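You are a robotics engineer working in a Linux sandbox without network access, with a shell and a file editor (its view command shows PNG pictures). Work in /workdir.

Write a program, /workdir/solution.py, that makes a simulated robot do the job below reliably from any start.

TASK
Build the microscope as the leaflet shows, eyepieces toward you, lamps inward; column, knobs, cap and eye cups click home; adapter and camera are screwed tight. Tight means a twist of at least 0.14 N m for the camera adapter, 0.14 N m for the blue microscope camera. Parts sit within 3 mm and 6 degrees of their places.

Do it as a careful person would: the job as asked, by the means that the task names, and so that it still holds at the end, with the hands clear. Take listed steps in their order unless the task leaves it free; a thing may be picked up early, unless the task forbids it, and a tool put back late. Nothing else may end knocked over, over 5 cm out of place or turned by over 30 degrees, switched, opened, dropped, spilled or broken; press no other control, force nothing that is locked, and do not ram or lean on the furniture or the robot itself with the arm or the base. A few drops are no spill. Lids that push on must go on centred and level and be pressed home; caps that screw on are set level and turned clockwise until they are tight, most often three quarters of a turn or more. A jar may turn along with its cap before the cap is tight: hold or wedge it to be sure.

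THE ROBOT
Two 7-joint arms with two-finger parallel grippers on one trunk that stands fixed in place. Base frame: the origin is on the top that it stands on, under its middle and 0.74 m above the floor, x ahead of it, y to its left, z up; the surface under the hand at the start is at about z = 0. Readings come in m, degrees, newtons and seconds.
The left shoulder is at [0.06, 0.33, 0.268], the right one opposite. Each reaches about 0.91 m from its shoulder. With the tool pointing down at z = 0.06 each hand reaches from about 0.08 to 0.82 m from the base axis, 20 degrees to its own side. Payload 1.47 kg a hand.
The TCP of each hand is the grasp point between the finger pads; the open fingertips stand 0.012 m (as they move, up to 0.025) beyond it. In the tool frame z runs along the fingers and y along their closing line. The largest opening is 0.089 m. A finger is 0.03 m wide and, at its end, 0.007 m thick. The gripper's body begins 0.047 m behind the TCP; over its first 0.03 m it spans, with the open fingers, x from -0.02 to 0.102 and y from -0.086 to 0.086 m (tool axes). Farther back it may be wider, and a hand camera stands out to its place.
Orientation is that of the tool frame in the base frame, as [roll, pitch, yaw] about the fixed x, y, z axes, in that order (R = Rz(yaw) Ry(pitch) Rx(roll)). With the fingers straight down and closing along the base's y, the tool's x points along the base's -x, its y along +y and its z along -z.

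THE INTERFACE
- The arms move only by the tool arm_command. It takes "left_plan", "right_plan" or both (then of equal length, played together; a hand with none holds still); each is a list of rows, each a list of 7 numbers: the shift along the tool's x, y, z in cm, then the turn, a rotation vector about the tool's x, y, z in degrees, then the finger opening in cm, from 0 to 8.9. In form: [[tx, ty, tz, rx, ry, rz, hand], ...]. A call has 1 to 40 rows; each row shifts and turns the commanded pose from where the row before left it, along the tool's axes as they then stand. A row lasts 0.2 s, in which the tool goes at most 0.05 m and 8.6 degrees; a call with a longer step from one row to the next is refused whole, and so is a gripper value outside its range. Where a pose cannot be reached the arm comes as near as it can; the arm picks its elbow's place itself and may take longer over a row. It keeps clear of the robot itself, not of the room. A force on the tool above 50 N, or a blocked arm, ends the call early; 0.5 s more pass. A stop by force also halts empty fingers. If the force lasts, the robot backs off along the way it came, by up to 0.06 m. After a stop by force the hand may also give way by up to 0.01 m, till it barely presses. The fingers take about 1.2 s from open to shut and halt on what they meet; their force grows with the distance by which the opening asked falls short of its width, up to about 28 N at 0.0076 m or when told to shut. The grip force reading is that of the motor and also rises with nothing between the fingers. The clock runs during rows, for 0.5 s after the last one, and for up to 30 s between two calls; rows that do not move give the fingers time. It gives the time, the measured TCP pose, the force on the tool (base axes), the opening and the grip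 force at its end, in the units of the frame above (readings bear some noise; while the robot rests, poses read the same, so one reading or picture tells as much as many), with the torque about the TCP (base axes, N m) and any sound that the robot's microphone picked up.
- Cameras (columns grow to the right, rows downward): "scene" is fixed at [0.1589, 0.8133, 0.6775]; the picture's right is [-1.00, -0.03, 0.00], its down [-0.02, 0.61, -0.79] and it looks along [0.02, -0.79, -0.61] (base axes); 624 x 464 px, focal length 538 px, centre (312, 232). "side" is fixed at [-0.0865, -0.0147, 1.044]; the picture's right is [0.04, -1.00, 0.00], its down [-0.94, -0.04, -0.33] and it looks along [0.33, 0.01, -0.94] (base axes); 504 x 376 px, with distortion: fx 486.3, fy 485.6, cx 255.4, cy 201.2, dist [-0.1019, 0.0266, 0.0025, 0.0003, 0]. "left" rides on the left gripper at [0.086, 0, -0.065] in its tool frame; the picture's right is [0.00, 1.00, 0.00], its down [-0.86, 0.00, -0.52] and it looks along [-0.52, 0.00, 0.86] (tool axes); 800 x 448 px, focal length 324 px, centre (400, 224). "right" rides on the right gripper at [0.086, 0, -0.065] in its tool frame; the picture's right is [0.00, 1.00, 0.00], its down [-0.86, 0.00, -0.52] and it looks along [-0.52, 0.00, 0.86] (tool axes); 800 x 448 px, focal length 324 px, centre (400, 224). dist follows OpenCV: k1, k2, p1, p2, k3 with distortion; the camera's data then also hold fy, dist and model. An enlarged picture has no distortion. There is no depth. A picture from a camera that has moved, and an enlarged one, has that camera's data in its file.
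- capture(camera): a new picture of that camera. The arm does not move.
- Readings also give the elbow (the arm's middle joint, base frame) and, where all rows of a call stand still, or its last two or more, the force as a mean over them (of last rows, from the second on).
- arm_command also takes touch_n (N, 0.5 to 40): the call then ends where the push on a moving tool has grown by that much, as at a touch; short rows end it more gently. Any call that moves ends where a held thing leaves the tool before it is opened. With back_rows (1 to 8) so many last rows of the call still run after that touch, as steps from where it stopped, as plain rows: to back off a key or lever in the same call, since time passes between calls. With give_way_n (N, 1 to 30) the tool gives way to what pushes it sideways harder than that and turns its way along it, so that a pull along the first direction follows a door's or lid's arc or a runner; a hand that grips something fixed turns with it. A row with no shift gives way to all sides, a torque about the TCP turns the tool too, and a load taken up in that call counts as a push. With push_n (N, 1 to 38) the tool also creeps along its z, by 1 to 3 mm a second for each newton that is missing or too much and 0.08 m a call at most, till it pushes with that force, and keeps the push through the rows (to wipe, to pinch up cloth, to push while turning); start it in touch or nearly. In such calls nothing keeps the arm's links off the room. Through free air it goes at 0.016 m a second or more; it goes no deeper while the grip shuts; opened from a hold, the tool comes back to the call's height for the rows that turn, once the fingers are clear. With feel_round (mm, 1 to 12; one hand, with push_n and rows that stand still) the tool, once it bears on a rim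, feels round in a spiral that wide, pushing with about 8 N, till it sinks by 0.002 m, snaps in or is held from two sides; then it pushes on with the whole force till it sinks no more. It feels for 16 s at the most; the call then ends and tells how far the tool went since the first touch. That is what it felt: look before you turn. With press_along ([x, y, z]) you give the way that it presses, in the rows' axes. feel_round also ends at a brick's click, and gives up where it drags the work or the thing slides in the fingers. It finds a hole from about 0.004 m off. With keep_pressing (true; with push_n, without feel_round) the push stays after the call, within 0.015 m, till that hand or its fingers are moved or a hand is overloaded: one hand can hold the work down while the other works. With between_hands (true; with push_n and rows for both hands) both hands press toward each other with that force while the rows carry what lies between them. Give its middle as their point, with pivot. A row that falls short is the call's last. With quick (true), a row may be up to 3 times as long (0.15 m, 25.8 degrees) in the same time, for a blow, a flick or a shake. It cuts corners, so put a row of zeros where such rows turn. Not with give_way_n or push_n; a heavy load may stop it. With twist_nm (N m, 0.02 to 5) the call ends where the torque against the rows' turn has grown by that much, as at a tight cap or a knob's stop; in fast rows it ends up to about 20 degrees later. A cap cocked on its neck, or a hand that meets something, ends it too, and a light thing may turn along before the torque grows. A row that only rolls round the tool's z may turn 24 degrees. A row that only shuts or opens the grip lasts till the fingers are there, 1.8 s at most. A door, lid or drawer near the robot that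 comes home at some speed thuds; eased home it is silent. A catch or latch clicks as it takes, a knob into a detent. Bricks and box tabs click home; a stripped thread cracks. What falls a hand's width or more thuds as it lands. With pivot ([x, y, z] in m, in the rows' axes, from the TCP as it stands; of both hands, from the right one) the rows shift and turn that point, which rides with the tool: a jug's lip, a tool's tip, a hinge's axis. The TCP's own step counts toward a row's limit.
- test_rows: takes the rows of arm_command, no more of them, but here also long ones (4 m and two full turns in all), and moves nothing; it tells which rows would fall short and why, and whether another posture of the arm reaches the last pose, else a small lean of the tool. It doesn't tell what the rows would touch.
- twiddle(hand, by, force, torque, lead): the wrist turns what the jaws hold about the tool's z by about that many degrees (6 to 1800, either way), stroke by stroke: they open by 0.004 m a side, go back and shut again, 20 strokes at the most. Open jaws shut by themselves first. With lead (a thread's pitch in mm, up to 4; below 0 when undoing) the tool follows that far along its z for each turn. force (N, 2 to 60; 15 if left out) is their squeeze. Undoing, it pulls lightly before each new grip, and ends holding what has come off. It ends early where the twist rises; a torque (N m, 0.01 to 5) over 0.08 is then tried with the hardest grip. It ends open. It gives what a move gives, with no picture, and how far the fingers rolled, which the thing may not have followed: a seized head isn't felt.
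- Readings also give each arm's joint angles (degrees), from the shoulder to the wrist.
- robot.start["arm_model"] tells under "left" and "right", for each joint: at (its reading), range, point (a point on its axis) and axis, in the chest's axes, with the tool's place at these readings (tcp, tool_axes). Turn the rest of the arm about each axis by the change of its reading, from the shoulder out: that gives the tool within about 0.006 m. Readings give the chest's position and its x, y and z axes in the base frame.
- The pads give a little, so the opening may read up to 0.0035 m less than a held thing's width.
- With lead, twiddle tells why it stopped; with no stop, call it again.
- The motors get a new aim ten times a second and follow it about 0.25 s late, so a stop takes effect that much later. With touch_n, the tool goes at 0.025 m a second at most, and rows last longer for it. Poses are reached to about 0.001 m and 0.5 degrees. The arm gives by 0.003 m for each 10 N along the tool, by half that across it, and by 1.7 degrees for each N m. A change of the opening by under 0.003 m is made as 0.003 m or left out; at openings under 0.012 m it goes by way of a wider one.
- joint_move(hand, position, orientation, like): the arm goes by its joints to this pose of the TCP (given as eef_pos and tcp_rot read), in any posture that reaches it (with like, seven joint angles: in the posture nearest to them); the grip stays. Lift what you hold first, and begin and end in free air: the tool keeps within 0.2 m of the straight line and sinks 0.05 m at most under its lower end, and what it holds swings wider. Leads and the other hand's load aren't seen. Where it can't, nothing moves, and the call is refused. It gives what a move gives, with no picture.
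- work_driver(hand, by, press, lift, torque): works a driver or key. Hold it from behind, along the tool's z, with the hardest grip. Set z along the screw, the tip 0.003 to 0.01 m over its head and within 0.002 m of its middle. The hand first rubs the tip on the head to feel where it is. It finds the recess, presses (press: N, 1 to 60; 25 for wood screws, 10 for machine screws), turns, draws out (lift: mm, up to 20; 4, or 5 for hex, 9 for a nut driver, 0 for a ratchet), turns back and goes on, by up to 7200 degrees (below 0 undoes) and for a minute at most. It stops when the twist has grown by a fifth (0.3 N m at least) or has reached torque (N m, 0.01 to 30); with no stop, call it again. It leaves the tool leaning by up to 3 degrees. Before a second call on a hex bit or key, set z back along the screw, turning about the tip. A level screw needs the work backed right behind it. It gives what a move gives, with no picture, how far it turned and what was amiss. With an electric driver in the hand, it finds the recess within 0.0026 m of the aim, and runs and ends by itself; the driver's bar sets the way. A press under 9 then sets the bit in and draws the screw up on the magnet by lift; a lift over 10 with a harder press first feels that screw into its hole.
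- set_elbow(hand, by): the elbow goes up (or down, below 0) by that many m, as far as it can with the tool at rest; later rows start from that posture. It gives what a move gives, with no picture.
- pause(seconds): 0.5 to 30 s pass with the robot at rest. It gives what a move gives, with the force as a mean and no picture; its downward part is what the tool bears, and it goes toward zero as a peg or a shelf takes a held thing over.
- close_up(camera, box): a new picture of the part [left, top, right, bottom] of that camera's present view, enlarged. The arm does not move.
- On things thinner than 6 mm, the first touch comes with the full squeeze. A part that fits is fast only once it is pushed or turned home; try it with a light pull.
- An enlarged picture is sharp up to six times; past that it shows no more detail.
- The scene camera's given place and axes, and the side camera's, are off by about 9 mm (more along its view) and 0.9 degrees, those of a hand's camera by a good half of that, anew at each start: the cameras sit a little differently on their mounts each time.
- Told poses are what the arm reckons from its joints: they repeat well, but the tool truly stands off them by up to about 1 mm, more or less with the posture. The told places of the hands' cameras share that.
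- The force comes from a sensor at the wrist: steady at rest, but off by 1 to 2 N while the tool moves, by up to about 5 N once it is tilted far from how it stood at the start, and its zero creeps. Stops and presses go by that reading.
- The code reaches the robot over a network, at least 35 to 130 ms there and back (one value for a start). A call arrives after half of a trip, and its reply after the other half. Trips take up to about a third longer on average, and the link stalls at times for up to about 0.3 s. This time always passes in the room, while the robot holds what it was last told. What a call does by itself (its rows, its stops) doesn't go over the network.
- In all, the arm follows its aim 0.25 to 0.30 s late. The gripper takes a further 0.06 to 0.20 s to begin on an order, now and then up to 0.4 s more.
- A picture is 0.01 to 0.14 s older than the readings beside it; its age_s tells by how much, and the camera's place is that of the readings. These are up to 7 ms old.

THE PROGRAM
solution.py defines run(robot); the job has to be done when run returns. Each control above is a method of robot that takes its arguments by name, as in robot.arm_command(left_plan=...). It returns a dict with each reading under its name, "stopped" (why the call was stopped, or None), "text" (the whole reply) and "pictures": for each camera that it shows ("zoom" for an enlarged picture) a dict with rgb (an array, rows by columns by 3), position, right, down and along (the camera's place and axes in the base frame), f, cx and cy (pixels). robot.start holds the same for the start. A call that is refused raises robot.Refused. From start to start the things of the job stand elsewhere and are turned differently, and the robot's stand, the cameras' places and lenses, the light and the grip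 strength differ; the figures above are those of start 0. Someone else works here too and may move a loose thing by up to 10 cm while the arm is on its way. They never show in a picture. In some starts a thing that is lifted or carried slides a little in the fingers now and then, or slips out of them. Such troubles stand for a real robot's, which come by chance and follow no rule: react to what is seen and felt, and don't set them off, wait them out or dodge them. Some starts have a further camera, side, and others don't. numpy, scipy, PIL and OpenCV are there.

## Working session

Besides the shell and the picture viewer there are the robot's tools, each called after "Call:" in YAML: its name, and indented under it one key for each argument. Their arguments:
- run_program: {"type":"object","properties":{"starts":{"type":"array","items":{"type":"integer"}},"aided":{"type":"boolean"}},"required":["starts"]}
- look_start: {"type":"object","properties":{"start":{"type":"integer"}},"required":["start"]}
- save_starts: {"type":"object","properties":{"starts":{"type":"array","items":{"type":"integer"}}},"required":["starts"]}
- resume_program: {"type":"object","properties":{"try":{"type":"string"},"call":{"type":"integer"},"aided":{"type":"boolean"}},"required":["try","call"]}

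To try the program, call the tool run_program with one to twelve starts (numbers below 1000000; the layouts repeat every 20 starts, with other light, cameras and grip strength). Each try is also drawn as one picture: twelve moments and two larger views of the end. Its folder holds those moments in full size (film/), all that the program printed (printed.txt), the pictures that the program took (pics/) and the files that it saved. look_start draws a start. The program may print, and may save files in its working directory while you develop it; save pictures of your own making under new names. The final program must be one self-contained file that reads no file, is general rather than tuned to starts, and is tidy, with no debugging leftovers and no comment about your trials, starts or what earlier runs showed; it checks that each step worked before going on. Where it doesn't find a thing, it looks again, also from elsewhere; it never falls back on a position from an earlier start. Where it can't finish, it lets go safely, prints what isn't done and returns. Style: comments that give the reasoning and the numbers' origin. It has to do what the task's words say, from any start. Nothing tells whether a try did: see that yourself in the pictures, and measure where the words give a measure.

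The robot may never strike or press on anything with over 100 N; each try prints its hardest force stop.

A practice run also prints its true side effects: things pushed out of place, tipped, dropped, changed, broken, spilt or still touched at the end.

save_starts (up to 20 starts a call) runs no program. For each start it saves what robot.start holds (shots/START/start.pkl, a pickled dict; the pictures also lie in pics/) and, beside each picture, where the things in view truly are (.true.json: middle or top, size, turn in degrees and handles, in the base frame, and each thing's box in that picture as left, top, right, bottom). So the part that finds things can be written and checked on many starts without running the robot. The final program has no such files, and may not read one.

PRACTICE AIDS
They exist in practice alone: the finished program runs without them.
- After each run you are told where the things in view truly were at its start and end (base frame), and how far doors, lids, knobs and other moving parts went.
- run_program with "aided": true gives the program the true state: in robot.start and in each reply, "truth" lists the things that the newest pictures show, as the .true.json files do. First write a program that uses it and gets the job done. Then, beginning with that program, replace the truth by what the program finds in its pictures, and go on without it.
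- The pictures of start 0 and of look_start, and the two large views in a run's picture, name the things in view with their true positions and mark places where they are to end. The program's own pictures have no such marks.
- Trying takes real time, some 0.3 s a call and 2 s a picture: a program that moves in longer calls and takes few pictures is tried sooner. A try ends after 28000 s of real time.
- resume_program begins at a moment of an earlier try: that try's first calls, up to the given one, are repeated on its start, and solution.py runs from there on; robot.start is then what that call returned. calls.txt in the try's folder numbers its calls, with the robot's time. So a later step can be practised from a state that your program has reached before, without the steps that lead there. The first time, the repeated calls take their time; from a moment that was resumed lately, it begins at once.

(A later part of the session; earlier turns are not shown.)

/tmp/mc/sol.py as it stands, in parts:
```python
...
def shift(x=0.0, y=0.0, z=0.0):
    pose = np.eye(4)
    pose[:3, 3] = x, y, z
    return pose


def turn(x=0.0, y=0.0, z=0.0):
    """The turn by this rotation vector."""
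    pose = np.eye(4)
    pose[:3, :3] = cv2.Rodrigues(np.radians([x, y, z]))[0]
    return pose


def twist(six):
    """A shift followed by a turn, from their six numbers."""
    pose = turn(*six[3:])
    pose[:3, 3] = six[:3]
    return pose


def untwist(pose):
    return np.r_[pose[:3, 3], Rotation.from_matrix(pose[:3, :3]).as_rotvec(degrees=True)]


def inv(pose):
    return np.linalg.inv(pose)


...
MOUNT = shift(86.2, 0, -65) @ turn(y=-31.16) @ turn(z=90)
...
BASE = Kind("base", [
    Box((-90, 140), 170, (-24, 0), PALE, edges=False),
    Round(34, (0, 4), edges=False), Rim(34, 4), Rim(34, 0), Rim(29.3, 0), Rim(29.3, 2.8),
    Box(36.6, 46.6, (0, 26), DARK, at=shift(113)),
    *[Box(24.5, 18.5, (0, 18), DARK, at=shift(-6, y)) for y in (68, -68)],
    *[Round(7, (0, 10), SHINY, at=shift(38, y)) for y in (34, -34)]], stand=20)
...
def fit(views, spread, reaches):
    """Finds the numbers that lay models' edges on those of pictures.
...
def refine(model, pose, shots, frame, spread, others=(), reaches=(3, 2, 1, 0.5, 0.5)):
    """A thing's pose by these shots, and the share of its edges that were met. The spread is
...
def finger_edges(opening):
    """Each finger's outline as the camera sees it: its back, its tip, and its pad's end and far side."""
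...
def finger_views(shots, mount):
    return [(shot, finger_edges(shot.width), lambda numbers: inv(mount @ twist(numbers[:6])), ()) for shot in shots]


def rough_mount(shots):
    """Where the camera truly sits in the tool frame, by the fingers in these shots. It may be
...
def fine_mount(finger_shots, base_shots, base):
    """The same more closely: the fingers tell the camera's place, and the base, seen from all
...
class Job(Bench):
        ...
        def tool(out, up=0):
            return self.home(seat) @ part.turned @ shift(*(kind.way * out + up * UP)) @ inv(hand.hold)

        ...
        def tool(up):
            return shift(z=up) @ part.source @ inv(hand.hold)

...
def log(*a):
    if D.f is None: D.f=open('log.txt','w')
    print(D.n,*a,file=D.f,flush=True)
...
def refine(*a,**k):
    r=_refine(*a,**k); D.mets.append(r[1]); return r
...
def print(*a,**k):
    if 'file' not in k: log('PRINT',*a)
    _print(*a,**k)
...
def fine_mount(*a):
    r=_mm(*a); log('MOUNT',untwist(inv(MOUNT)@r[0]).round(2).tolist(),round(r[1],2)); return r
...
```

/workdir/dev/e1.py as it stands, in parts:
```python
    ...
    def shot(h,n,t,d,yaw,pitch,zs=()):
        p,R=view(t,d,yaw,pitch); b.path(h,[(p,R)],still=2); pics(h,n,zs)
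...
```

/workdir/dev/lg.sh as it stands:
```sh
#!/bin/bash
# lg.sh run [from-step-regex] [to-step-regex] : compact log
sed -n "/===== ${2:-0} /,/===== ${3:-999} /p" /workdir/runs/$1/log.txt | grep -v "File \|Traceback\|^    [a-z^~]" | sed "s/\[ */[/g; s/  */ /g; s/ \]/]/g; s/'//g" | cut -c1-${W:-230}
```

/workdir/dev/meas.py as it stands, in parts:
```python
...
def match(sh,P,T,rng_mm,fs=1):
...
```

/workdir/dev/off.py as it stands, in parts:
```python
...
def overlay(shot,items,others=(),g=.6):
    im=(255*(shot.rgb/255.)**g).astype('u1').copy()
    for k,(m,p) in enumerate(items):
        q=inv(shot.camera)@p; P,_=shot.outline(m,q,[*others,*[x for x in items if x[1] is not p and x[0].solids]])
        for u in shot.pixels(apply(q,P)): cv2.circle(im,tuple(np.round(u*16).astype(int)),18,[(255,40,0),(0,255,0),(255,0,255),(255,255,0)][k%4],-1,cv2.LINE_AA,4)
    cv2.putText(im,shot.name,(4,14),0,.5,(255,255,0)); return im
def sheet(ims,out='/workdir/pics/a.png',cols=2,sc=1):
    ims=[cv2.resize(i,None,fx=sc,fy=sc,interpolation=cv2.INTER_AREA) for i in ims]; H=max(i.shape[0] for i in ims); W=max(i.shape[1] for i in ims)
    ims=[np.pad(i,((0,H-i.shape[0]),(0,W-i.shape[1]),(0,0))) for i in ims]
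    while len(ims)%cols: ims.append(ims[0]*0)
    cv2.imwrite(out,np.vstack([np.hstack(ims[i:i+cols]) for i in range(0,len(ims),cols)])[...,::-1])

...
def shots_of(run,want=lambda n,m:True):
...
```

```bash
cd /workdir; W=170 bash dev/lg.sh 037_start1 3 5 | cut -c1-170 | grep -v "^[0-9]* [lr] " ; echo; W=170 bash dev/lg.sh 037_start2 3 6 | cut -c1-170 | grep -v "^[0-9]* [lr] " | grep -v CREEP | head -70
```

```text
174 ===== 3 column real 539
174 CHOSE left lean 0/0 w 30 yaw 0 to 0 0.2s
178 SEE column [178] True met [0.98] moved [-0.1 -0.1 0.3 0. -0.1 -0.4] at [370.2 402.3 4.3 0. -0.1 -0.]
180 SEE column [180] True met [0.86] moved [0.5 -0.1 -0.1 -0. -0.3 -0.1] at [370.7 402.2 4.2 0. -0.4 -0.1]
180 SEE column [178, 180] True met [0.92] moved [-0.4 0. 0.1 0. 0.3 0.1] at [370.3 402.3 4.3 0. -0.1 -0.]
185 SEE base [185] True met [0.98] moved [0.6 0.4 -1.1 -0. 0. -0.] at [260.9 90.3 22.8 0. -0.1 0.1]
188 SEE base [185, 188] True met [0.69, 0.43, 0.43, 0.35, 0.37] moved [-0.1 -0. -0.2 0. 0. 0.] at [260.8 90.2 22.6 0.1 -0.1 0.1]
188 HOLD 188 [0.83, 0.82, 0.65, 0.6, 0.65, 0.35, 0.31, 0.35, 0.38, 0.76, 0.82, 0.6, 0.53] moved [-0.1 0. 0.1 0.2 0.1 -0.]
194 CREEP [-0.2 -0.2 -0.] -> [0.2 0.1 0.] 0.2 p [374.5 90.4 212.3] F [-0.5 -0.2 -1.9]
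194 in off [0.4 0.1 28.1]
195 out off [0.3 -0.3 3.1]
200 SEE base [200] True met [0.77, 0.43, 0.75, 0.4, 0.39] moved [-1. -0.1 -1.2 0. -0. -0.2] at [259.8 90.5 21.3 0.1 -0.1 -0.1]
200 SEE column [200] True met [0.9] moved [-0.9 0.3 0.7 -0. -0.1 -0.5] at [373.1 90.4 23.4 0. -0.1 -0.4]
200 FIT None [0.2 0.1 1.9 -0. -0. -0.3] 
200 ===== 4 spacer real 599
200 CHOSE left lean 26/27 w 34 yaw -74 to -90 0.4s
204 SEE height spacer [204] True met [0.94] moved [0. -0.1 0. -0. -0. 0.1] at [283.1 238.2 4. -0. -0. 15.8]
206 SEE height spacer [206] True met [0.9] moved [0. 0.3 0. -0. -0. -0.] at [283.1 238.5 4.1 -0. -0. 15.8]
206 SEE height spacer [204, 206] True met [0.92] moved [0. -0.4 0. -0. -0. 0.] at [283.1 238.1 4.1 -0. -0. 15.8]
211 SEE column [211] True met [0.96] moved [0.9 1.4 1.1 -0. -0. 0.1] at [374. 91.9 22.6 0.1 -0.1 -0.2]
214 SEE column [211, 214] True met [0.92] moved [-0. -1.1 1.3 -0. 0. 0.] at [373.9 90.8 24. 0.1 -0.1 -0.2]
214 HOLD 214 [0.4, 0.87] moved [-2.1 -0. 0.1 -0. 4.7 0.1]
220 CREEP [-0.1 0. -0.] -> [-1. -0. -0.] 0.0 p [372.3 55.7 248.4] F [-0.5 -0.7 0.4]
220 in off [-0.6 0.1 154.1]
222 out off [0.3 0.5 0.5]
225 SEE column [225] True met [0.97] moved [-0. -1.5 -0. -0. 0. -0.] at [373.9 89.3 21.5 0.1 -0.1 -0.2]
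225 SEE height spacer [225] True met [0.78, 0.29, 0.23, 0.59, 0.82] moved [-0.3 -0.5 1. -0.1 0. -0.] at [373.8 90.7 48.5 -0. -0.1 -0.4]
225 FIT None [-0. 1.5 1. -0.1 0. -0.2] 
225 ===== 5 focus arm real 667

163 ===== 3 column real 474
163 CHOSE left lean 0/0 w 30 yaw 0 to 0 0.4s
167 SEE column [167] True met [1.0] moved [0.8 -2.4 -1.1 -0.1 -0.3 -0.] at [370.6 401.5 2.9 -0.1 -0.3 0.1]
169 SEE column [169] True met [0.87] moved [-0.8 0.1 -0.7 0. -0.2 0.1] at [369.8 401.6 2.2 -0.1 -0.5 0.2]
169 SEE column [167, 169] True met [0.88] moved [0.7 -0.1 -0.1 -0. 0. -0.1] at [370.5 401.5 2.1 -0.1 -0.5 0.1]
174 SEE base [174] True met [0.82, 0.82, 0.35, 0.44, 0.41] moved [1.6 0.4 -0.9 -0. -0. -0.1] at [260.6 89.5 21.4 0.1 -0.3 0.2]
177 SEE base [174, 177] True met [0.81, 0.44, 0.43, 0.41, 0.36] moved [-0. -0. -0.1 -0. -0. 0.] at [260.6 89.4 21.2 0.1 -0.3 0.2]
177 HOLD 177 [0.7, 0.8, 0.8, 0.56, 0.65, 0.38, 0.42, 0.32, 0.31, 0.8, 0.8, 0.62, 0.57] moved [-1.4 0.1 -0.7 0.3 -0.1 -0.1]
183 in off [-1. 1.1 28.1]
184 out off [-1. 0.1 2.2]
189 SEE base [189] True met [0.9] moved [-0.1 -0. -0.9 -0. -0.1 -0.4] at [260.6 90.1 20.2 0. -0.4 -0.1]
189 SEE column [189] True met [0.92] moved [-0.3 -0.4 0.2 -0.1 -0.1 0.1] at [373.6 89.8 22. -0.1 -0.4 -0.2]
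189 FIT None [0.1 -0. 1.1 -0.1 -0.1 -0.] 
189 ===== 4 spacer real 521
189 CHOSE left lean 29/29 w 34 yaw -93 to -90 0.4s
193 SEE height spacer [193] True met [0.93] moved [-0.5 -0.7 -1.1 -0. 0. -0.] at [267.7 243.7 2.9 -0. -0. -3.2]
195 SEE height spacer [195] True met [0.86] moved [-0. 0.7 -0.2 -0. -0. 0.] at [267.7 244.4 2.8 -0. -0. -3.2]
195 SEE height spacer [193, 195] True met [0.89] moved [0. -0.6 0. -0. 0. -0.] at [267.7 243.8 2.8 -0. 0. -3.2]
200 SEE column [200] True met [0.92] moved [0.4 2.2 0.8 -0. 0. -0.3] at [373.9 92.2 21.8 0. -0.4 -0.4]
203 SEE column [200, 203] True met [0.87] moved [0. -0.6 0.8 -0. 0.1 0.] at [373.7 91.5 22.5 0. -0.3 -0.4]
203 HOLD 203 [0.92] moved [0.6 0. -0.1 0. 0.5 -0.2]
209 in off [-0.4 -0.1 154.3]
211 out off [-0.9 -0.8 -0.1]
214 SEE column [214] True met [0.99] moved [-0.1 -0.6 -0. 0. 0.1 0.] at [373.5 90.9 20.9 0. -0.3 -0.4]
214 SEE height spacer [214] True met [0.96] moved [0.2 0.1 1.4 -0.5 0.3 0.2] at [373. 90.7 48.3 -0.5 -0.1 -0.3]
214 FIT None [-0.3 -0.2 1.4 -0.5 0.2 0.1] 
214 ===== 5 focus arm real 579
214 CHOSE left lean 0/0 w 54 yaw -180 to 180 0.1s
218 SEE focus arm [218] True met [0.82, 0.33, 0.82, 0.25, 0.82] moved [0.5 -2. -1.2 0. 0. 0.1] at [403.1 314.5 2.8 0. 0. 0.2]
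220 SEE focus arm [220] True met [0.76, 0.72, 0.41, 0.22, 0.38] moved [0.8 -0.2 0. 0. 0. 0.1] at [403.9 314.4 2.8 0. 0. 0.3]
220 SEE focus arm [218, 220] True met [0.71, 0.32, 0.7, 0.4, 0.31] moved [-0.7 0.1 -0. -0. 0. -0.1] at [403.2 314.4 2.8 0. 0.1 0.2]
225 SEE column [225] True met [0.64, 0.64, 0.64, 0.33, 0.27] moved [1.5 -0.6 -0.1 -0. 0. 0.4] at [375. 90.3 20.9 0. -0.3 -0.]
228 SEE column [225, 228] True met [0.63, 0.36, 0.63, 0.32, 0.63] moved [0. -0. -0. -0. 0. 0.1] at [375. 90.2 20.8 0. -0.3 0.]
228 HOLD 228 [0.89] moved [0.1 -0.1 -0. -0. 0.4 -0.]
234 in off [0.2 1.1 111.6]
262 out off [-1.2 1.9 2.2]
262 PRINT The focus arm: it sticks 2 mm short of home.
267 SEE column [267] True met [0.61, 0.34, 0.61, 0.35, 0.61] moved [0.1 -0.1 0.1 -0. 0. 0.] at [375. 90.1 20.9 0. -0.3 0.1]
270 SEE column [267, 270] True met [0.61, 0.35, 0.61, 0.35, 0.61] moved [-0. 0. 0.1 -0. 0. 0.] at [374.9 90.1 21. -0. -0.3 0.1]
270 HOLD 270 [0.89] moved [0.2 -0. 0.5 -0.1 0.4 0.]
276 in off [-0.5 0.2 111.8]
279 out off [-0. 0.6 76.1]
279 PRINT The focus arm: it sticks 76 mm short of home.
284 HOLD 284 [0.87] moved [-0.1 -0. 0.1 -0. 0.3 -0.]
290 in off [-0.2 0.7 1.5]
291 out off [-0.1 0.7 -0.4]
293 CHOSE left lean 0/0 w 54 yaw -180 to -180 0.2s
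296 SEE focus arm [296] True met [0.94] moved [-0. 0.7 -0.2 -0. 0. 0.2] at [403.2 315.2 2.6 0. 0.1 0.4]
298 SEE focus arm [298] True met [0.77, 0.77, 0.39, 0.32, 0.3] moved [0.7 0. -0.1 0. 0. 0.1] at [403.8 315.2 2.5 0. 0.1 0.5]
298 SEE focus arm [296, 298] True met [0.77, 0.33, 0.77, 0.38, 0.31] moved [-0.6 -0. 0. -0. 0. -0.1] at [403.3 315.2 2.6 0. 0.1 0.5]
303 SEE column [303] True met [0.62, 0.35, 0.62, 0.36, 0.62] moved [-0.2 -0. -0. -0. 0. 0.] at [374.7 90.1 21. -0. -0.3 0.1]
306 SEE column [303, 306] True met [0.62, 0.35, 0.61, 0.36, 0.62] moved [0. 0. -0. -0. 0. -0.] at [374.7 90. 21. -0. -0.3 0.1]
306 HOLD 306 [0.87] moved [-0.4 -0. 0.2 -0. 0.3 0.]
312 in off [-0.3 0.1 111.3]
315 out off [0.4 0.3 76.4]
315 PRINT The focus arm: it sticks 76 mm short of home.
320 SEE column [320] True met [0.62, 0.37, 0.62, 0.37, 0.31] moved [0.3 -0.2 0.1 -0. 0. -0.] at [374.9 89.8 21.1 -0. -0.2 0.1]
323 SEE column [320, 323] True met [0.62, 0.37, 0.62, 0.36, 0.3] moved [-0. 0. 0.1 -0. 0. -0.] at [374.8 89.8 21.1 -0. -0.2 0.1]
323 HOLD 323 [0.89] moved [-0. -0. 0.2 -0. 0.1 0.]
329 in off [0.3 0.2 111.8]
336 out off [0.3 0.4 91.7]
336 PRINT The focus arm: it sticks 92 mm short of home.
341 HOLD 341 [0.89] moved [0.2 -0. 0.3 -0. -0.2 -0.]
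347 in off [0.5 -0.6 1.8]
348 out off [0.5 -0.4 -0.5]
350 CHOSE left lean 0/0 w 54 yaw -180 to -180 0.2s
353 SEE focus arm [353] True met [0.96] moved [0.3 -0.1 -0.1 -0. 0. 0.1] at [403.6 315. 2.5 0. 0.2 0.6]
355 SEE focus arm [355] True met [0.79, 0.79, 0.43, 0.29, 0.24] moved [0.5 0. 0.1 0. 0. 0.] at [404.1 315.1 2.6 0. 0.2 0.6]
355 SEE focus arm [353, 355] True met [0.79, 0.79, 0.79, 0.37, 0.27] moved [-0.4 -0. 0.1 0. 0. -0.] at [403.6 315.1 2.7 0. 0.2 0.6]
360 SEE column [360] True met [0.62, 0.36, 0.62, 0.33, 0.3] moved [0. 0.5 -0.1 -0. 0. 0.1] at [374.7 90.2 21.1 -0.1 -0.2 0.1]
```

```bash
cd /workdir; cat > dev/t_cal.py <<'E'
exec(open('/workdir/dev/off.py').read())
import sys
for run in sys.argv[1:]:
    SS=shots_of(run,lambda n,m:m['step']=='survey')
    base=shift(260,90,24)
    for hand in('right','left'):
        S=[s for s in SS if s.m['hand']==hand and s.n>18 and s.n<46][:6]
        if len(S)<6: print(run,hand,len(S)); continue
        B,F=S[0::2],S[1::2]
        for s in S: s.hand.mount=rough_mount([s]) if 0 else s.hand.mount
        mount=rough_mount(F); print(run,hand,[s.n for s in S],'rough',untwist(inv(MOUNT)@mount))
        for it in range(3):
            bv=[(shot,BASE.model,lambda n,tool=shot.tool,mount=mount,base=base:inv(tool@mount@twist(n[:6]))@base@twist(n[6:]),()) for shot in B]
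            n,met=fit(finger_views(F,mount)+bv,(2,2,2,1,1,1,5,5,2,.2,.2,2),(4,3,2,1,.5,.5))
            mount=mount@twist(n[:6]); base=base@twist(n[6:])
            _,mf=fit(finger_views(F,mount),[1e-3]*6,(.5,))
            print('   ',untwist(inv(MOUNT)@mount),round(met,2),'fingers',round(mf,2),'base',untwist(base))
        base=shift(260,90,24)
E
python3 dev/t_cal.py 037_start2 037_start1 037_start10 037_start12
```

```text
037_start2 right [21, 22, 25, 26, 29, 30] rough [-0.2  -2.97 -1.07  0.09 -0.09  0.02]
    [ 0.06 -3.11 -0.88 -0.02 -0.21  0.04] 0.85 fingers 1.0 base [259.9   89.79  23.91   0.01  -0.04   0.05]
    [ 0.06 -3.12 -0.88 -0.02 -0.22  0.04] 0.85 fingers 1.0 base [259.9   89.79  23.9    0.02  -0.07   0.04]
    [ 0.06 -3.11 -0.88 -0.02 -0.22  0.04] 0.85 fingers 1.0 base [259.9   89.79  23.9    0.02  -0.08   0.04]
037_start2 left [34, 35, 38, 39, 42, 43] rough [  2.02   4.82 -12.15   0.16   0.16   0.12]
    [  1.65   6.32 -12.64   0.92   0.32   0.11] 0.73 fingers 0.99 base [260.11  90.2   22.06   0.11  -0.12   0.14]
    [  1.64   6.33 -12.64   0.92   0.32   0.1 ] 0.73 fingers 0.99 base [260.12  90.22  21.92   0.22  -0.21   0.15]
    [  1.64   6.33 -12.63   0.92   0.33   0.1 ] 0.73 fingers 0.99 base [260.13  90.22  21.9    0.29  -0.26   0.15]
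037_start1 right [21, 22, 25, 26, 29, 30] rough [ 1.36  5.31  0.11 -0.07  0.08 -0.38]
    [ 0.68  4.76  0.29 -0.38  0.38 -0.49] 0.83 fingers 0.99 base [260.42  90.71  24.11  -0.05   0.03   0.07]
    [ 0.67  4.76  0.28 -0.38  0.38 -0.49] 0.83 fingers 0.99 base [260.42  90.71  24.12  -0.08   0.06   0.07]
    [ 0.67  4.76  0.28 -0.38  0.38 -0.49] 0.83 fingers 0.99 base [260.42  90.71  24.12  -0.09   0.07   0.06]
037_start1 left [34, 35, 38, 39, 42, 43] rough [ 4.57 -0.83 -0.95  0.19  0.2   0.21]
    [ 3.8  -0.5  -0.98  0.35  0.55  0.15] 0.82 fingers 0.97 base [260.55  90.08  23.12  -0.    -0.06   0.05]
    [ 3.78 -0.49 -0.97  0.35  0.56  0.14] 0.82 fingers 0.97 base [260.55  90.07  23.09  -0.    -0.09   0.06]
    [ 3.78 -0.49 -0.97  0.35  0.56  0.14] 0.82 fingers 0.97 base [260.55  90.07  23.09  -0.    -0.11   0.06]
037_start10 right [21, 22, 25, 26, 29, 30] rough [ 4.86 -1.95 -1.26  0.16  0.01  0.24]
    [ 4.83 -1.36 -1.38  0.45  0.03  0.27] 0.87 fingers 0.98 base [259.14  90.49  24.36   0.07  -0.05   0.16]
    [ 4.83 -1.36 -1.38  0.45  0.03  0.27] 0.87 fingers 0.98 base [259.14  90.5   24.36   0.11  -0.07   0.16]
    [ 4.84 -1.36 -1.38  0.45  0.03  0.27] 0.87 fingers 0.98 base [259.14  90.5   24.36   0.14  -0.08   0.16]
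037_start10 left [34, 35, 38, 39, 42, 43] rough [-6.37 -2.23  2.14  0.18 -0.03 -0.2 ]
    [-6.28 -1.56  1.89  0.55 -0.07 -0.2 ] 0.87 fingers 1.0 base [259.61  90.5   23.7    0.05  -0.01  -0.  ]
    [-6.28 -1.56  1.9   0.55 -0.07 -0.2 ] 0.87 fingers 1.0 base [259.61  90.51  23.7    0.08  -0.02   0.  ]
    [-6.28 -1.56  1.9   0.55 -0.07 -0.2 ] 0.87 fingers 1.0 base [259.61  90.51  23.7    0.1   -0.02   0.  ]
037_start12 right [21, 22, 25, 26, 29, 30] rough [ 2.68 -1.21 10.1   0.11 -0.01 -0.06]
    [ 2.57 -1.17 10.07  0.14  0.03 -0.1 ] 0.87 fingers 1.0 base [260.39  89.87  24.37  -0.07   0.04   0.13]
    [ 2.57 -1.17 10.07  0.14  0.04 -0.1 ] 0.87 fingers 1.0 base [260.38  89.87  24.39  -0.11   0.06   0.13]
    [ 2.56 -1.17 10.06  0.14  0.04 -0.1 ] 0.87 fingers 1.0 base [260.38  89.87  24.39  -0.13   0.07   0.13]
037_start12 left [34, 35, 38, 39, 42, 43] rough [ 2.76  3.64  4.54  0.13 -0.13 -0.2 ]
    [ 2.79  3.28  4.66 -0.08 -0.14 -0.2 ] 0.87 fingers 0.99 base [260.74  89.78  24.    -0.05  -0.09   0.  ]
    [ 2.79  3.28  4.66 -0.08 -0.15 -0.2 ] 0.87 fingers 0.99 base [260.74  89.78  23.98  -0.07  -0.13   0.  ]
    [ 2.79  3.28  4.66 -0.08 -0.15 -0.2 ] 0.87 fingers 0.99 base [260.74  89.78  23.97  -0.08  -0.15   0.  ]
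```

```bash
cd /workdir; cat > dev/t_cal.py <<'E'
exec(open('/workdir/dev/off.py').read())
import sys
def lens(n): return twist(n[:6])@np.diag([1+n[12]/100,1+n[12]/100,1,1])
for run in sys.argv[1:]:
    try: SS=shots_of(run,lambda n,m:m['step']=='survey')
    except Exception as e: continue
    for hand in('right','left'):
        S=[s for s in SS if s.m['hand']==hand and s.n>18 and s.n<46][:6]
        if len(S)<6: print(run,hand,len(S)); continue
        B,F=S[0::2],S[1::2]
        mount=rough_mount(F); base=shift(260,90,24)
        for sf,sz in((1e-3,2),(1,2),(1,.3)):
            bv=[(shot,BASE.model,lambda n,tool=shot.tool:inv(tool@mount@lens(n))@base@twist(n[6:12]),()) for shot in B]
            fv=[(shot,finger_edges(shot.width),lambda n:inv(mount@lens(n)),()) for shot in F]
            n,met=fit(fv+bv,(2,2,2,1,1,1,5,5,sz,.1,.1,2,sf),(4,3,2,1,.5,.5))
            print(run,hand,untwist(inv(MOUNT)@mount@twist(n[:6])),'f%.2f'%n[12],round(met,2),'base',untwist(base@twist(n[6:12])), 'told f',round(F[0].hand.focal))
E
python3 dev/t_cal.py 037_start2 037_start1 037_start10 037_start12; ls runs | tr '\n' ' '
```

```text
037_start2 right [ 0.06 -3.12 -0.88 -0.02 -0.21  0.04] f0.00 0.85 base [259.89  89.79  23.92   0.    -0.02   0.05] told f 324
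037_start2 right [ 0.05 -3.19 -0.6  -0.06 -0.21  0.04] f0.22 0.85 base [259.88  89.78  24.18   0.    -0.01   0.05] told f 324
037_start2 right [ 0.06 -3.15 -0.74 -0.04 -0.21  0.04] f0.11 0.84 base [259.89  89.79  24.03   0.    -0.02   0.05] told f 324
037_start2 left [  1.65   6.33 -12.64   0.92   0.32   0.11] f0.00 0.73 base [260.09  90.19  22.18   0.02  -0.03   0.15] told f 324
037_start2 left [  1.64   6.07 -11.9    0.8    0.33   0.1 ] f0.56 0.73 base [260.1   90.2   22.81   0.02  -0.05   0.16] told f 324
037_start2 left [  1.64   5.78 -11.07   0.66   0.33   0.1 ] f1.21 0.71 base [260.08  90.18  23.83   0.02  -0.04   0.17] told f 324
037_start1 right [ 0.68  4.76  0.29 -0.38  0.38 -0.49] f-0.00 0.83 base [260.43  90.71  24.12  -0.02   0.01   0.07] told f 324
037_start1 right [ 0.67  4.98 -0.45 -0.25  0.38 -0.49] f-0.60 0.84 base [260.44  90.75  23.46  -0.02   0.01   0.06] told f 324
037_start1 right [ 0.66  4.87 -0.14 -0.32  0.39 -0.49] f-0.35 0.84 base [260.42  90.74  23.94  -0.01   0.01   0.06] told f 324
037_start1 left [ 3.81 -0.5  -0.98  0.35  0.55  0.15] f0.00 0.82 base [260.55  90.08  23.14  -0.    -0.02   0.05] told f 324
037_start1 left [ 3.81 -0.61 -0.59  0.28  0.55  0.15] f0.31 0.82 base [260.54  90.08  23.51   0.    -0.01   0.05] told f 324
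037_start1 left [ 3.81 -0.72 -0.24  0.22  0.55  0.15] f0.59 0.82 base [260.53  90.08  23.92   0.    -0.     0.06] told f 324
037_start10 right [ 4.83 -1.36 -1.38  0.45  0.03  0.27] f0.00 0.87 base [259.14  90.49  24.38   0.02  -0.02   0.16] told f 324
037_start10 right [ 4.83 -1.37 -1.34  0.45  0.03  0.27] f0.03 0.87 base [259.14  90.49  24.42   0.02  -0.02   0.16] told f 324
037_start10 right [ 4.82 -1.28 -1.63  0.5   0.03  0.27] f-0.20 0.87 base [259.14  90.48  24.07   0.02  -0.03   0.17] told f 324
037_start10 left [-6.28 -1.56  1.89  0.55 -0.07 -0.2 ] f-0.00 0.87 base [259.61  90.5   23.7    0.02  -0.01  -0.  ] told f 324
037_start10 left [-6.27 -1.5   1.69  0.58 -0.08 -0.2 ] f-0.17 0.87 base [259.61  90.5   23.47   0.02  -0.01  -0.01] told f 324
037_start10 left [-6.29 -1.62  2.04  0.52 -0.07 -0.2 ] f0.12 0.87 base [259.61  90.49  23.93   0.02  -0.     0.  ] told f 324
037_start12 right [ 2.57 -1.16 10.07  0.14  0.03 -0.1 ] f-0.00 0.87 base [260.39  89.88  24.36  -0.03   0.02   0.13] told f 324
037_start12 right [ 2.57 -1.09  9.86  0.18  0.04 -0.1 ] f-0.18 0.87 base [260.4   89.88  24.11  -0.03   0.01   0.14] told f 324
037_start12 right [ 2.57 -1.07  9.8   0.19  0.04 -0.1 ] f-0.24 0.86 base [260.4   89.88  24.02  -0.03   0.01   0.14] told f 324
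037_start12 left [ 2.78  3.28  4.66 -0.08 -0.14 -0.2 ] f0.00 0.87 base [260.75  89.78  24.03  -0.02  -0.04   0.  ] told f 324
037_start12 left [ 2.78  3.19  4.96 -0.14 -0.14 -0.2 ] f0.26 0.87 base [260.75  89.78  24.35  -0.02  -0.03  -0.  ] told f 324
037_start12 left [ 2.78  3.26  4.75 -0.09 -0.14 -0.2 ] f0.07 0.87 base [260.75  89.79  24.06  -0.02  -0.04   0.  ] told f 324
002_start1 003_start0 004_start0 005_start0 006_start0 007_start0 008_start0 009_start0 010_start0 011_start0 012_start0 013_start0 014_start0 014_start14 014_start17 014_start3 014_start6 014_start9 015_start0 015_start1 015_start14 015_start18 015_start3 015_start8 016_start0 016_start11 016_start16 016_start5 017_start0 018_start0 018_start1 018_start2 018_start3 019_start0 019_start1 019_start2 019_start3 020_start0 021_start0 022_start0 023_start0 024_start0 025_start0 026_start0 027_start0 028_start0 029_start0 030_start1 030_start3 030_start4 030_start7 031_start7 032_start7 033_start7 034_start7 035_start7 036_start7 037_start1 037_start10 037_start12 037_start2 
```

```bash
cd /workdir; cat > dev/t_cal2.py <<'E'
exec(open('/workdir/dev/off.py').read())
run='037_start2'
SS=shots_of(run,lambda n,m:m['step']=='survey' and 33<n<44)
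B,F=SS[0::2],SS[1::2]
mount,met=fine_mount(F,B,shift(260,90,24))
ims=[]
for s in SS: s.hand.mount=mount
for s in B:
    p,m=refine(BASE.model,shift(260,90,22),[s],shift(260,90,22),(2,2,2,.01,.01,.5)); print(untwist(p),m, untwist(s.tool))
    ims.append(overlay(s,[(BASE.model,shift(260.1,90.2,22.1)@turn(z=.15))]))
for s in F: ims.append(overlay(s,[(finger_edges(s.width),s.tool)]))
sheet([ims[i] for i in(0,3,1,4,2,5)])
E
python3 dev/t_cal2.py
```

```text
[260.13  90.15  22.36   0.     0.     0.23] 0.9227053140096618 [290.29  89.44 247.5  -31.2  177.09   0.21]
[259.94  89.15  21.32  -0.    -0.     0.22] 0.8260869565217391 [288.54  89.46 246.74 163.25 -75.8   -0.05]
[260.09  90.21  21.64   0.    -0.     0.08] 0.8255269320843092 [288.54  88.03 246.57 155.57  90.42  -0.04]
```

View /workdir/pics/a.png

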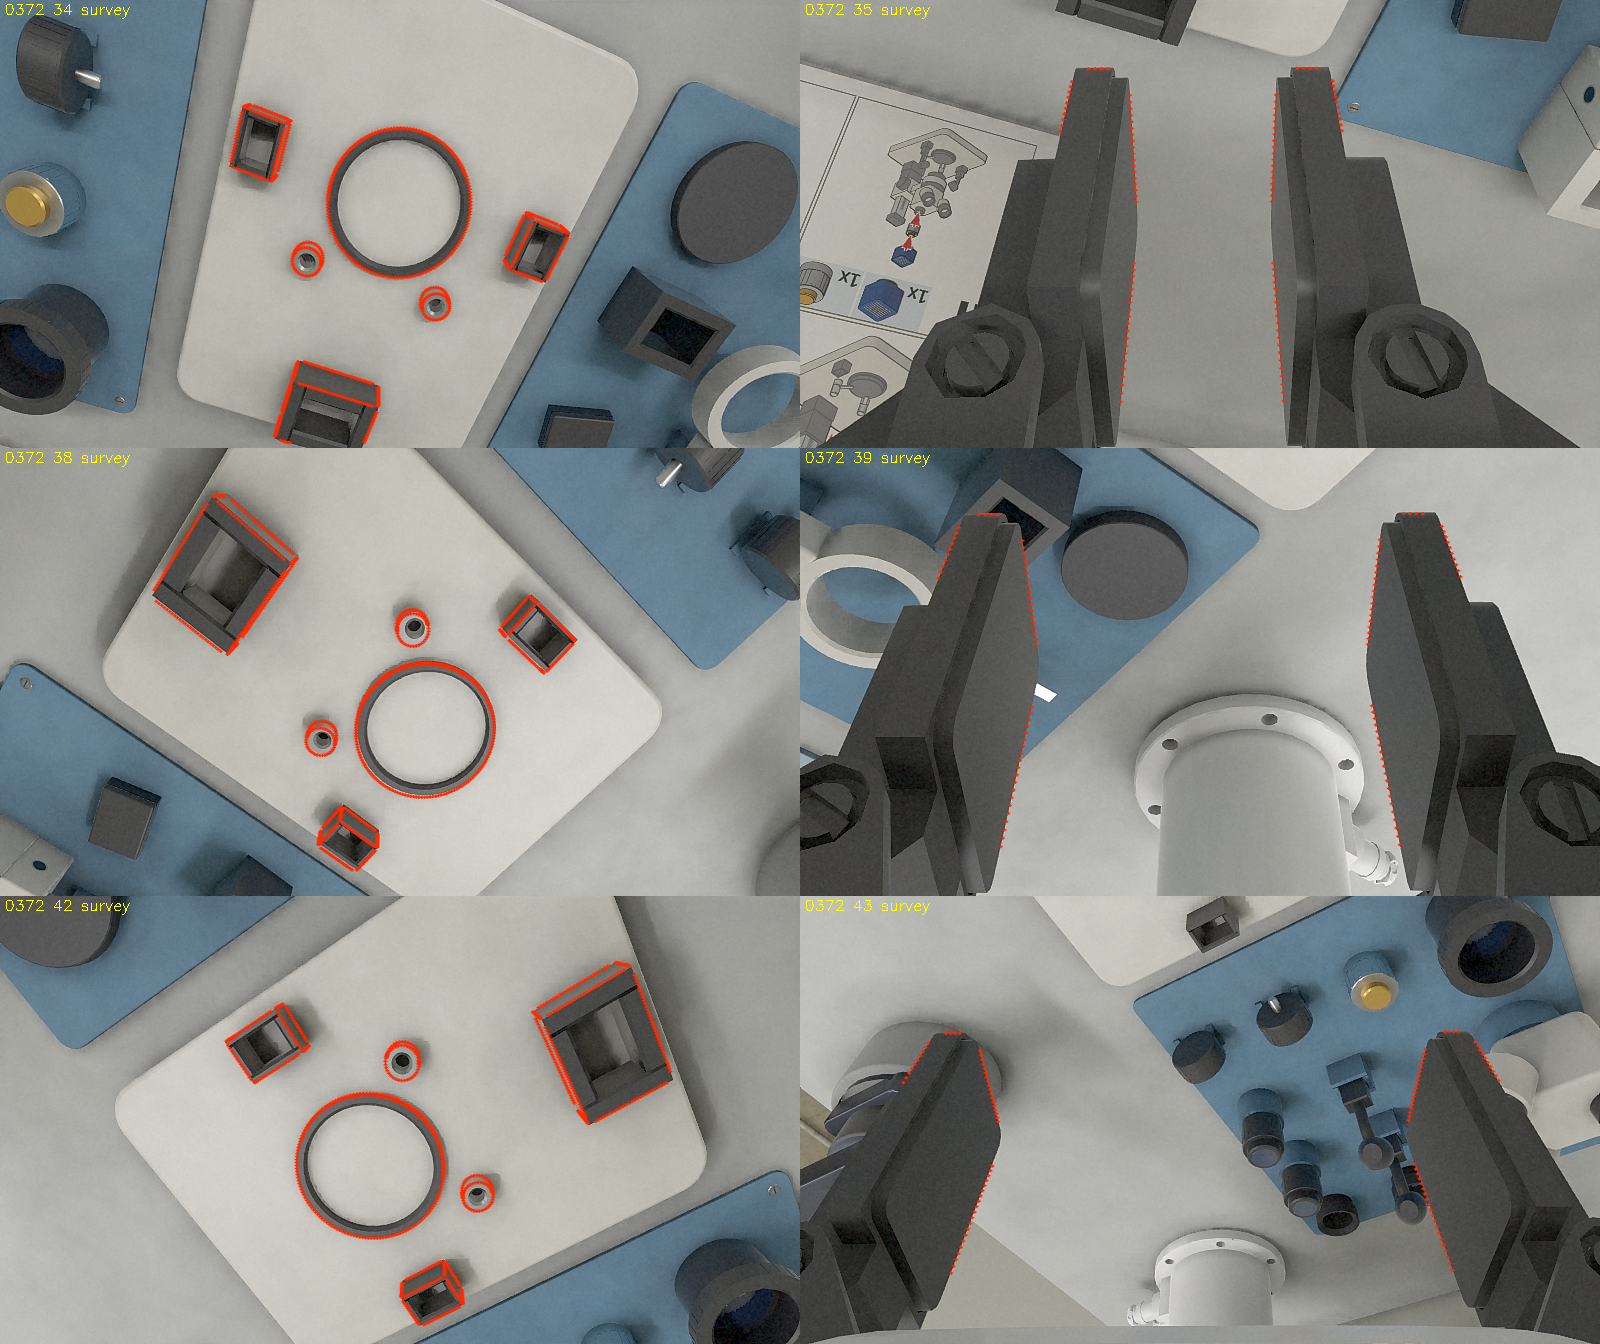

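```bash
cd /workdir; cat > dev/ins.py <<'E'
import re,sys,glob,os
rows={}
for run in sys.argv[1:]:
    step=None
    L=open(f'/workdir/runs/{run}/log.txt').read().split('\n')
    for l in L:
        m=re.match(r'(\d+) ===== (\d+) (.*) real',l)
        if m: step=(int(m[2]),m[3])
        m=re.match(r'(\d+)\s+in  off \[(.*)\]',l)
        if m: n0=int(m[1]); i=m[2].split()
        m=re.match(r'(\d+)\s+out off \[(.*)\]',l)
        if m: rows.setdefault(step,{}).setdefault(run,[]).append('%d(%s)'%(int(m[1])-n0,','.join(m[2].split())))
for s in sorted(rows):
    print(s)
    for r,v in rows[s].items(): print('     ',r,*v)
E
python3 dev/ins.py 030_start1 030_start3 030_start4 030_start7 031_start7 037_start1 037_start2 037_start10 037_start12
```

```text
(0, 'stage plate')
      030_start1 1(-0.1,0.5,1.3)
      030_start3 1(-0.6,-0.5,0.)
      030_start4 1(0.1,0.6,0.6)
      030_start7 1(0.2,0.,1.6)
      037_start1 1(0.6,-0.,1.4) 1(-0.1,0.2,1.5)
      037_start2 1(-0.3,0.1,1.5)
      037_start10 1(0.3,-0.4,0.8)
      037_start12 1(-0.2,0.3,0.)
(1, 'right clip')
      030_start1 1(0.2,0.2,0.5)
      030_start3 1(0.2,-0.2,0.9)
      030_start4 1(-0.1,0.1,0.8)
      030_start7 1(0.3,-0.1,0.9)
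      037_start1 5(-1.,-1.,-0.3)
      037_start2 26(-1.,-0.4,-0.5)
      037_start10 1(0.1,0.4,0.5)
      037_start12 1(0.3,0.3,0.4)
(2, 'left clip')
      030_start1 5(-1.5,-0.1,-0.) 1(-0.4,0.9,-0.)
      030_start3 1(-0.3,-0.2,0.4)
      030_start4 1(-0.1,0.2,0.1)
      030_start7 1(-0.3,-0.6,0.4)
      037_start1 1(-0.1,-0.6,0.5)
      037_start2 26(0.2,1.2,0.8)
      037_start10 1(0.2,-0.3,0.7)
      037_start12 1(-0.2,0.,0.1)
(3, 'column')
      030_start1 1(0.2,0.5,3.)
      030_start3 5(-0.9,0.6,2.1)
      030_start4 1(-0.1,-0.2,2.1)
      030_start7 1(0.2,-0.3,2.3)
      037_start1 1(0.3,-0.3,3.1)
      037_start2 1(-1.,0.1,2.2)
      037_start10 1(-0.2,-0.6,2.6)
      037_start12 5(-1.7,-1.,2.2)
(4, 'spacer')
      030_start1 2(-0.,0.4,-0.4)
      030_start3 2(0.,0.1,-0.6)
      030_start4 3(-0.1,0.8,0.1)
      030_start7 2(-0.1,0.3,-0.4)
      037_start1 2(0.3,0.5,0.5)
      037_start2 2(-0.9,-0.8,-0.1)
      037_start10 2(1.2,-0.4,-0.5)
      037_start12 2(0.2,0.2,-0.2)
(5, 'focus arm')
      030_start1 2(0.9,0.7,-0.) 2(1.1,-0.3,-0.4)
      030_start3 2(0.9,0.1,-1.1)
      030_start4 27(-0.1,1.4,94.) 7(-0.1,1.1,88.1) 1(-0.8,-0.3,-0.1) 2(1.1,0.8,-0.8)
      030_start7 2(1.9,-0.2,-0.4) 2(1.4,-0.9,-0.1)
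      037_start1 27(-0.1,1.,94.1) 1(0.2,0.6,1.) 27(-1.3,1.,2.6) 1(-0.4,0.8,1.) 7(-0.7,0.6,1.5)
      037_start2 28(-1.2,1.9,2.2) 3(-0.,0.6,76.1) 1(-0.1,0.7,-0.4) 3(0.4,0.3,76.4) 7(0.3,0.4,91.7) 1(0.5,-0.4,-0.5) 7(-0.2,-0.1,95.6) 3(0.7,0.3,5.6) 1(0.,-0.6,-0.9) 2(-0.5,0.4,-0.6)
      037_start10 5(0.4,-0.,1.)
      037_start12 5(-0.2,0.2,0.6)
(6, 'left knob')
      030_start1 1(-0.8,0.3,-0.3)
      030_start3 1(-0.4,0.4,0.)
      030_start4 1(-0.3,0.2,-0.5)
      030_start7 1(-0.4,-0.3,-0.5)
      037_start1 1(-2.3,-0.,-0.7)
      037_start2 1(-0.1,0.,-0.6)
      037_start10 1(-0.4,0.,-0.4)
      037_start12 1(-0.1,-0.2,-0.8)
(7, 'right knob')
      030_start1 1(-0.6,-0.1,-0.4)
      030_start3 1(-1.2,0.,-0.7)
      030_start4 5(0.2,0.2,0.5)
      030_start7 1(-0.1,0.2,-0.5)
      037_start1 1(-0.5,-0.3,-0.2)
      037_start2 1(1.5,0.,0.3)
      037_start10 1(-0.3,-0.2,-0.2)
      037_start12 1(-0.1,-0.2,0.2)
(8, 'column cap')
      030_start1 1(0.2,-0.6,-0.6)
      030_start3 1(-0.2,-0.6,0.7)
      030_start4 1(0.1,-0.5,0.5)
      030_start7 1(-0.1,-0.6,0.7)
      037_start1 26(0.1,1.4,1.8)
      037_start2 27(4.8,0.2,3.4)
      037_start10 1(-0.,-0.9,2.4)
      037_start12 1(0.,0.7,2.2)
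(9, 'left lamp')
      030_start1 1(-0.5,0.1,0.)
      030_start3 26(-0.6,0.1,-0.1)
      030_start4 5(-0.6,0.1,-0.6)
      030_start7 1(0.3,0.1,0.8)
      037_start1 5(-0.6,-0.1,0.2)
      037_start2 1(0.2,-0.3,0.8)
      037_start10 1(-0.2,0.,0.2)
      037_start12 5(-0.2,-0.2,-0.)
(10, 'right lamp')
      030_start1 1(-0.8,-0.5,0.1)
      030_start3 1(-0.4,0.2,0.2)
      030_start4 1(-1.1,0.2,-0.1)
      030_start7 1(-0.5,-0.1,-0.4)
      037_start1 29(-15.8,5.7,8.7) 1(-0.1,-0.3,-6.7) 1(4.,-0.1,0.5) 29(1.4,1.,20.6)
      037_start2 26(14.3,1.2,-30.4)
      037_start10 26(7.8,5.3,-4.8) 9(-0.7,0.9,-2.2) 1(0.8,0.,-0.2) 1(-0.4,0.4,-1.4)
      037_start12 1(-1.1,0.3,-0.4)
(11, 'objective')
      030_start3 1(-1.3,-0.4,-0.8)
      030_start4 1(-0.4,-0.4,-0.7)
      030_start7 1(-1.2,0.2,-1.)
      031_start7 1(0.3,0.1,-0.7)
      037_start2 2(-0.2,0.4,0.7)
      037_start12 1(-0.,-0.2,0.9)
(12, 'head')
      030_start3 1(-0.8,-0.2,-0.7)
      030_start4 6(-2.8,-0.,-2.7) 1(-0.7,-0.4,-1.)
      030_start7 1(-0.4,0.2,-0.7)
      031_start7 5(-0.5,-0.7,-0.1)
      037_start2 1(-0.1,-0.1,0.7)
      037_start12 1(-0.6,0.4,0.)
(15, 'left eyepiece')
      030_start3 1(-0.4,0.7,0.7)
      030_start4 1(-0.5,0.4,1.)
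      030_start7 1(0.1,-0.2,1.2)
      037_start2 1(-0.6,0.4,-0.2)
      037_start12 1(-0.1,-0.1,0.8)
(16, 'right eyepiece')
      030_start3 1(-0.3,-0.2,0.2)
      030_start7 1(-0.3,-0.8,0.8)
      037_start2 1(0.4,-0.7,-0.3) 1(0.3,-0.1,-0.) 1(0.8,0.3,-0.3) 2(0.6,0.4,-0.3)
      037_start12 1(-0.2,-0.4,0.7)
(17, 'left eye cup')
      030_start7 1(0.3,0.,3.)
      037_start12 1(-0.1,0.9,1.5)
(18, 'right eye cup')
      030_start7 1(0.3,0.,0.5)
      037_start12 13(-0.4,-0.4,1.)
```

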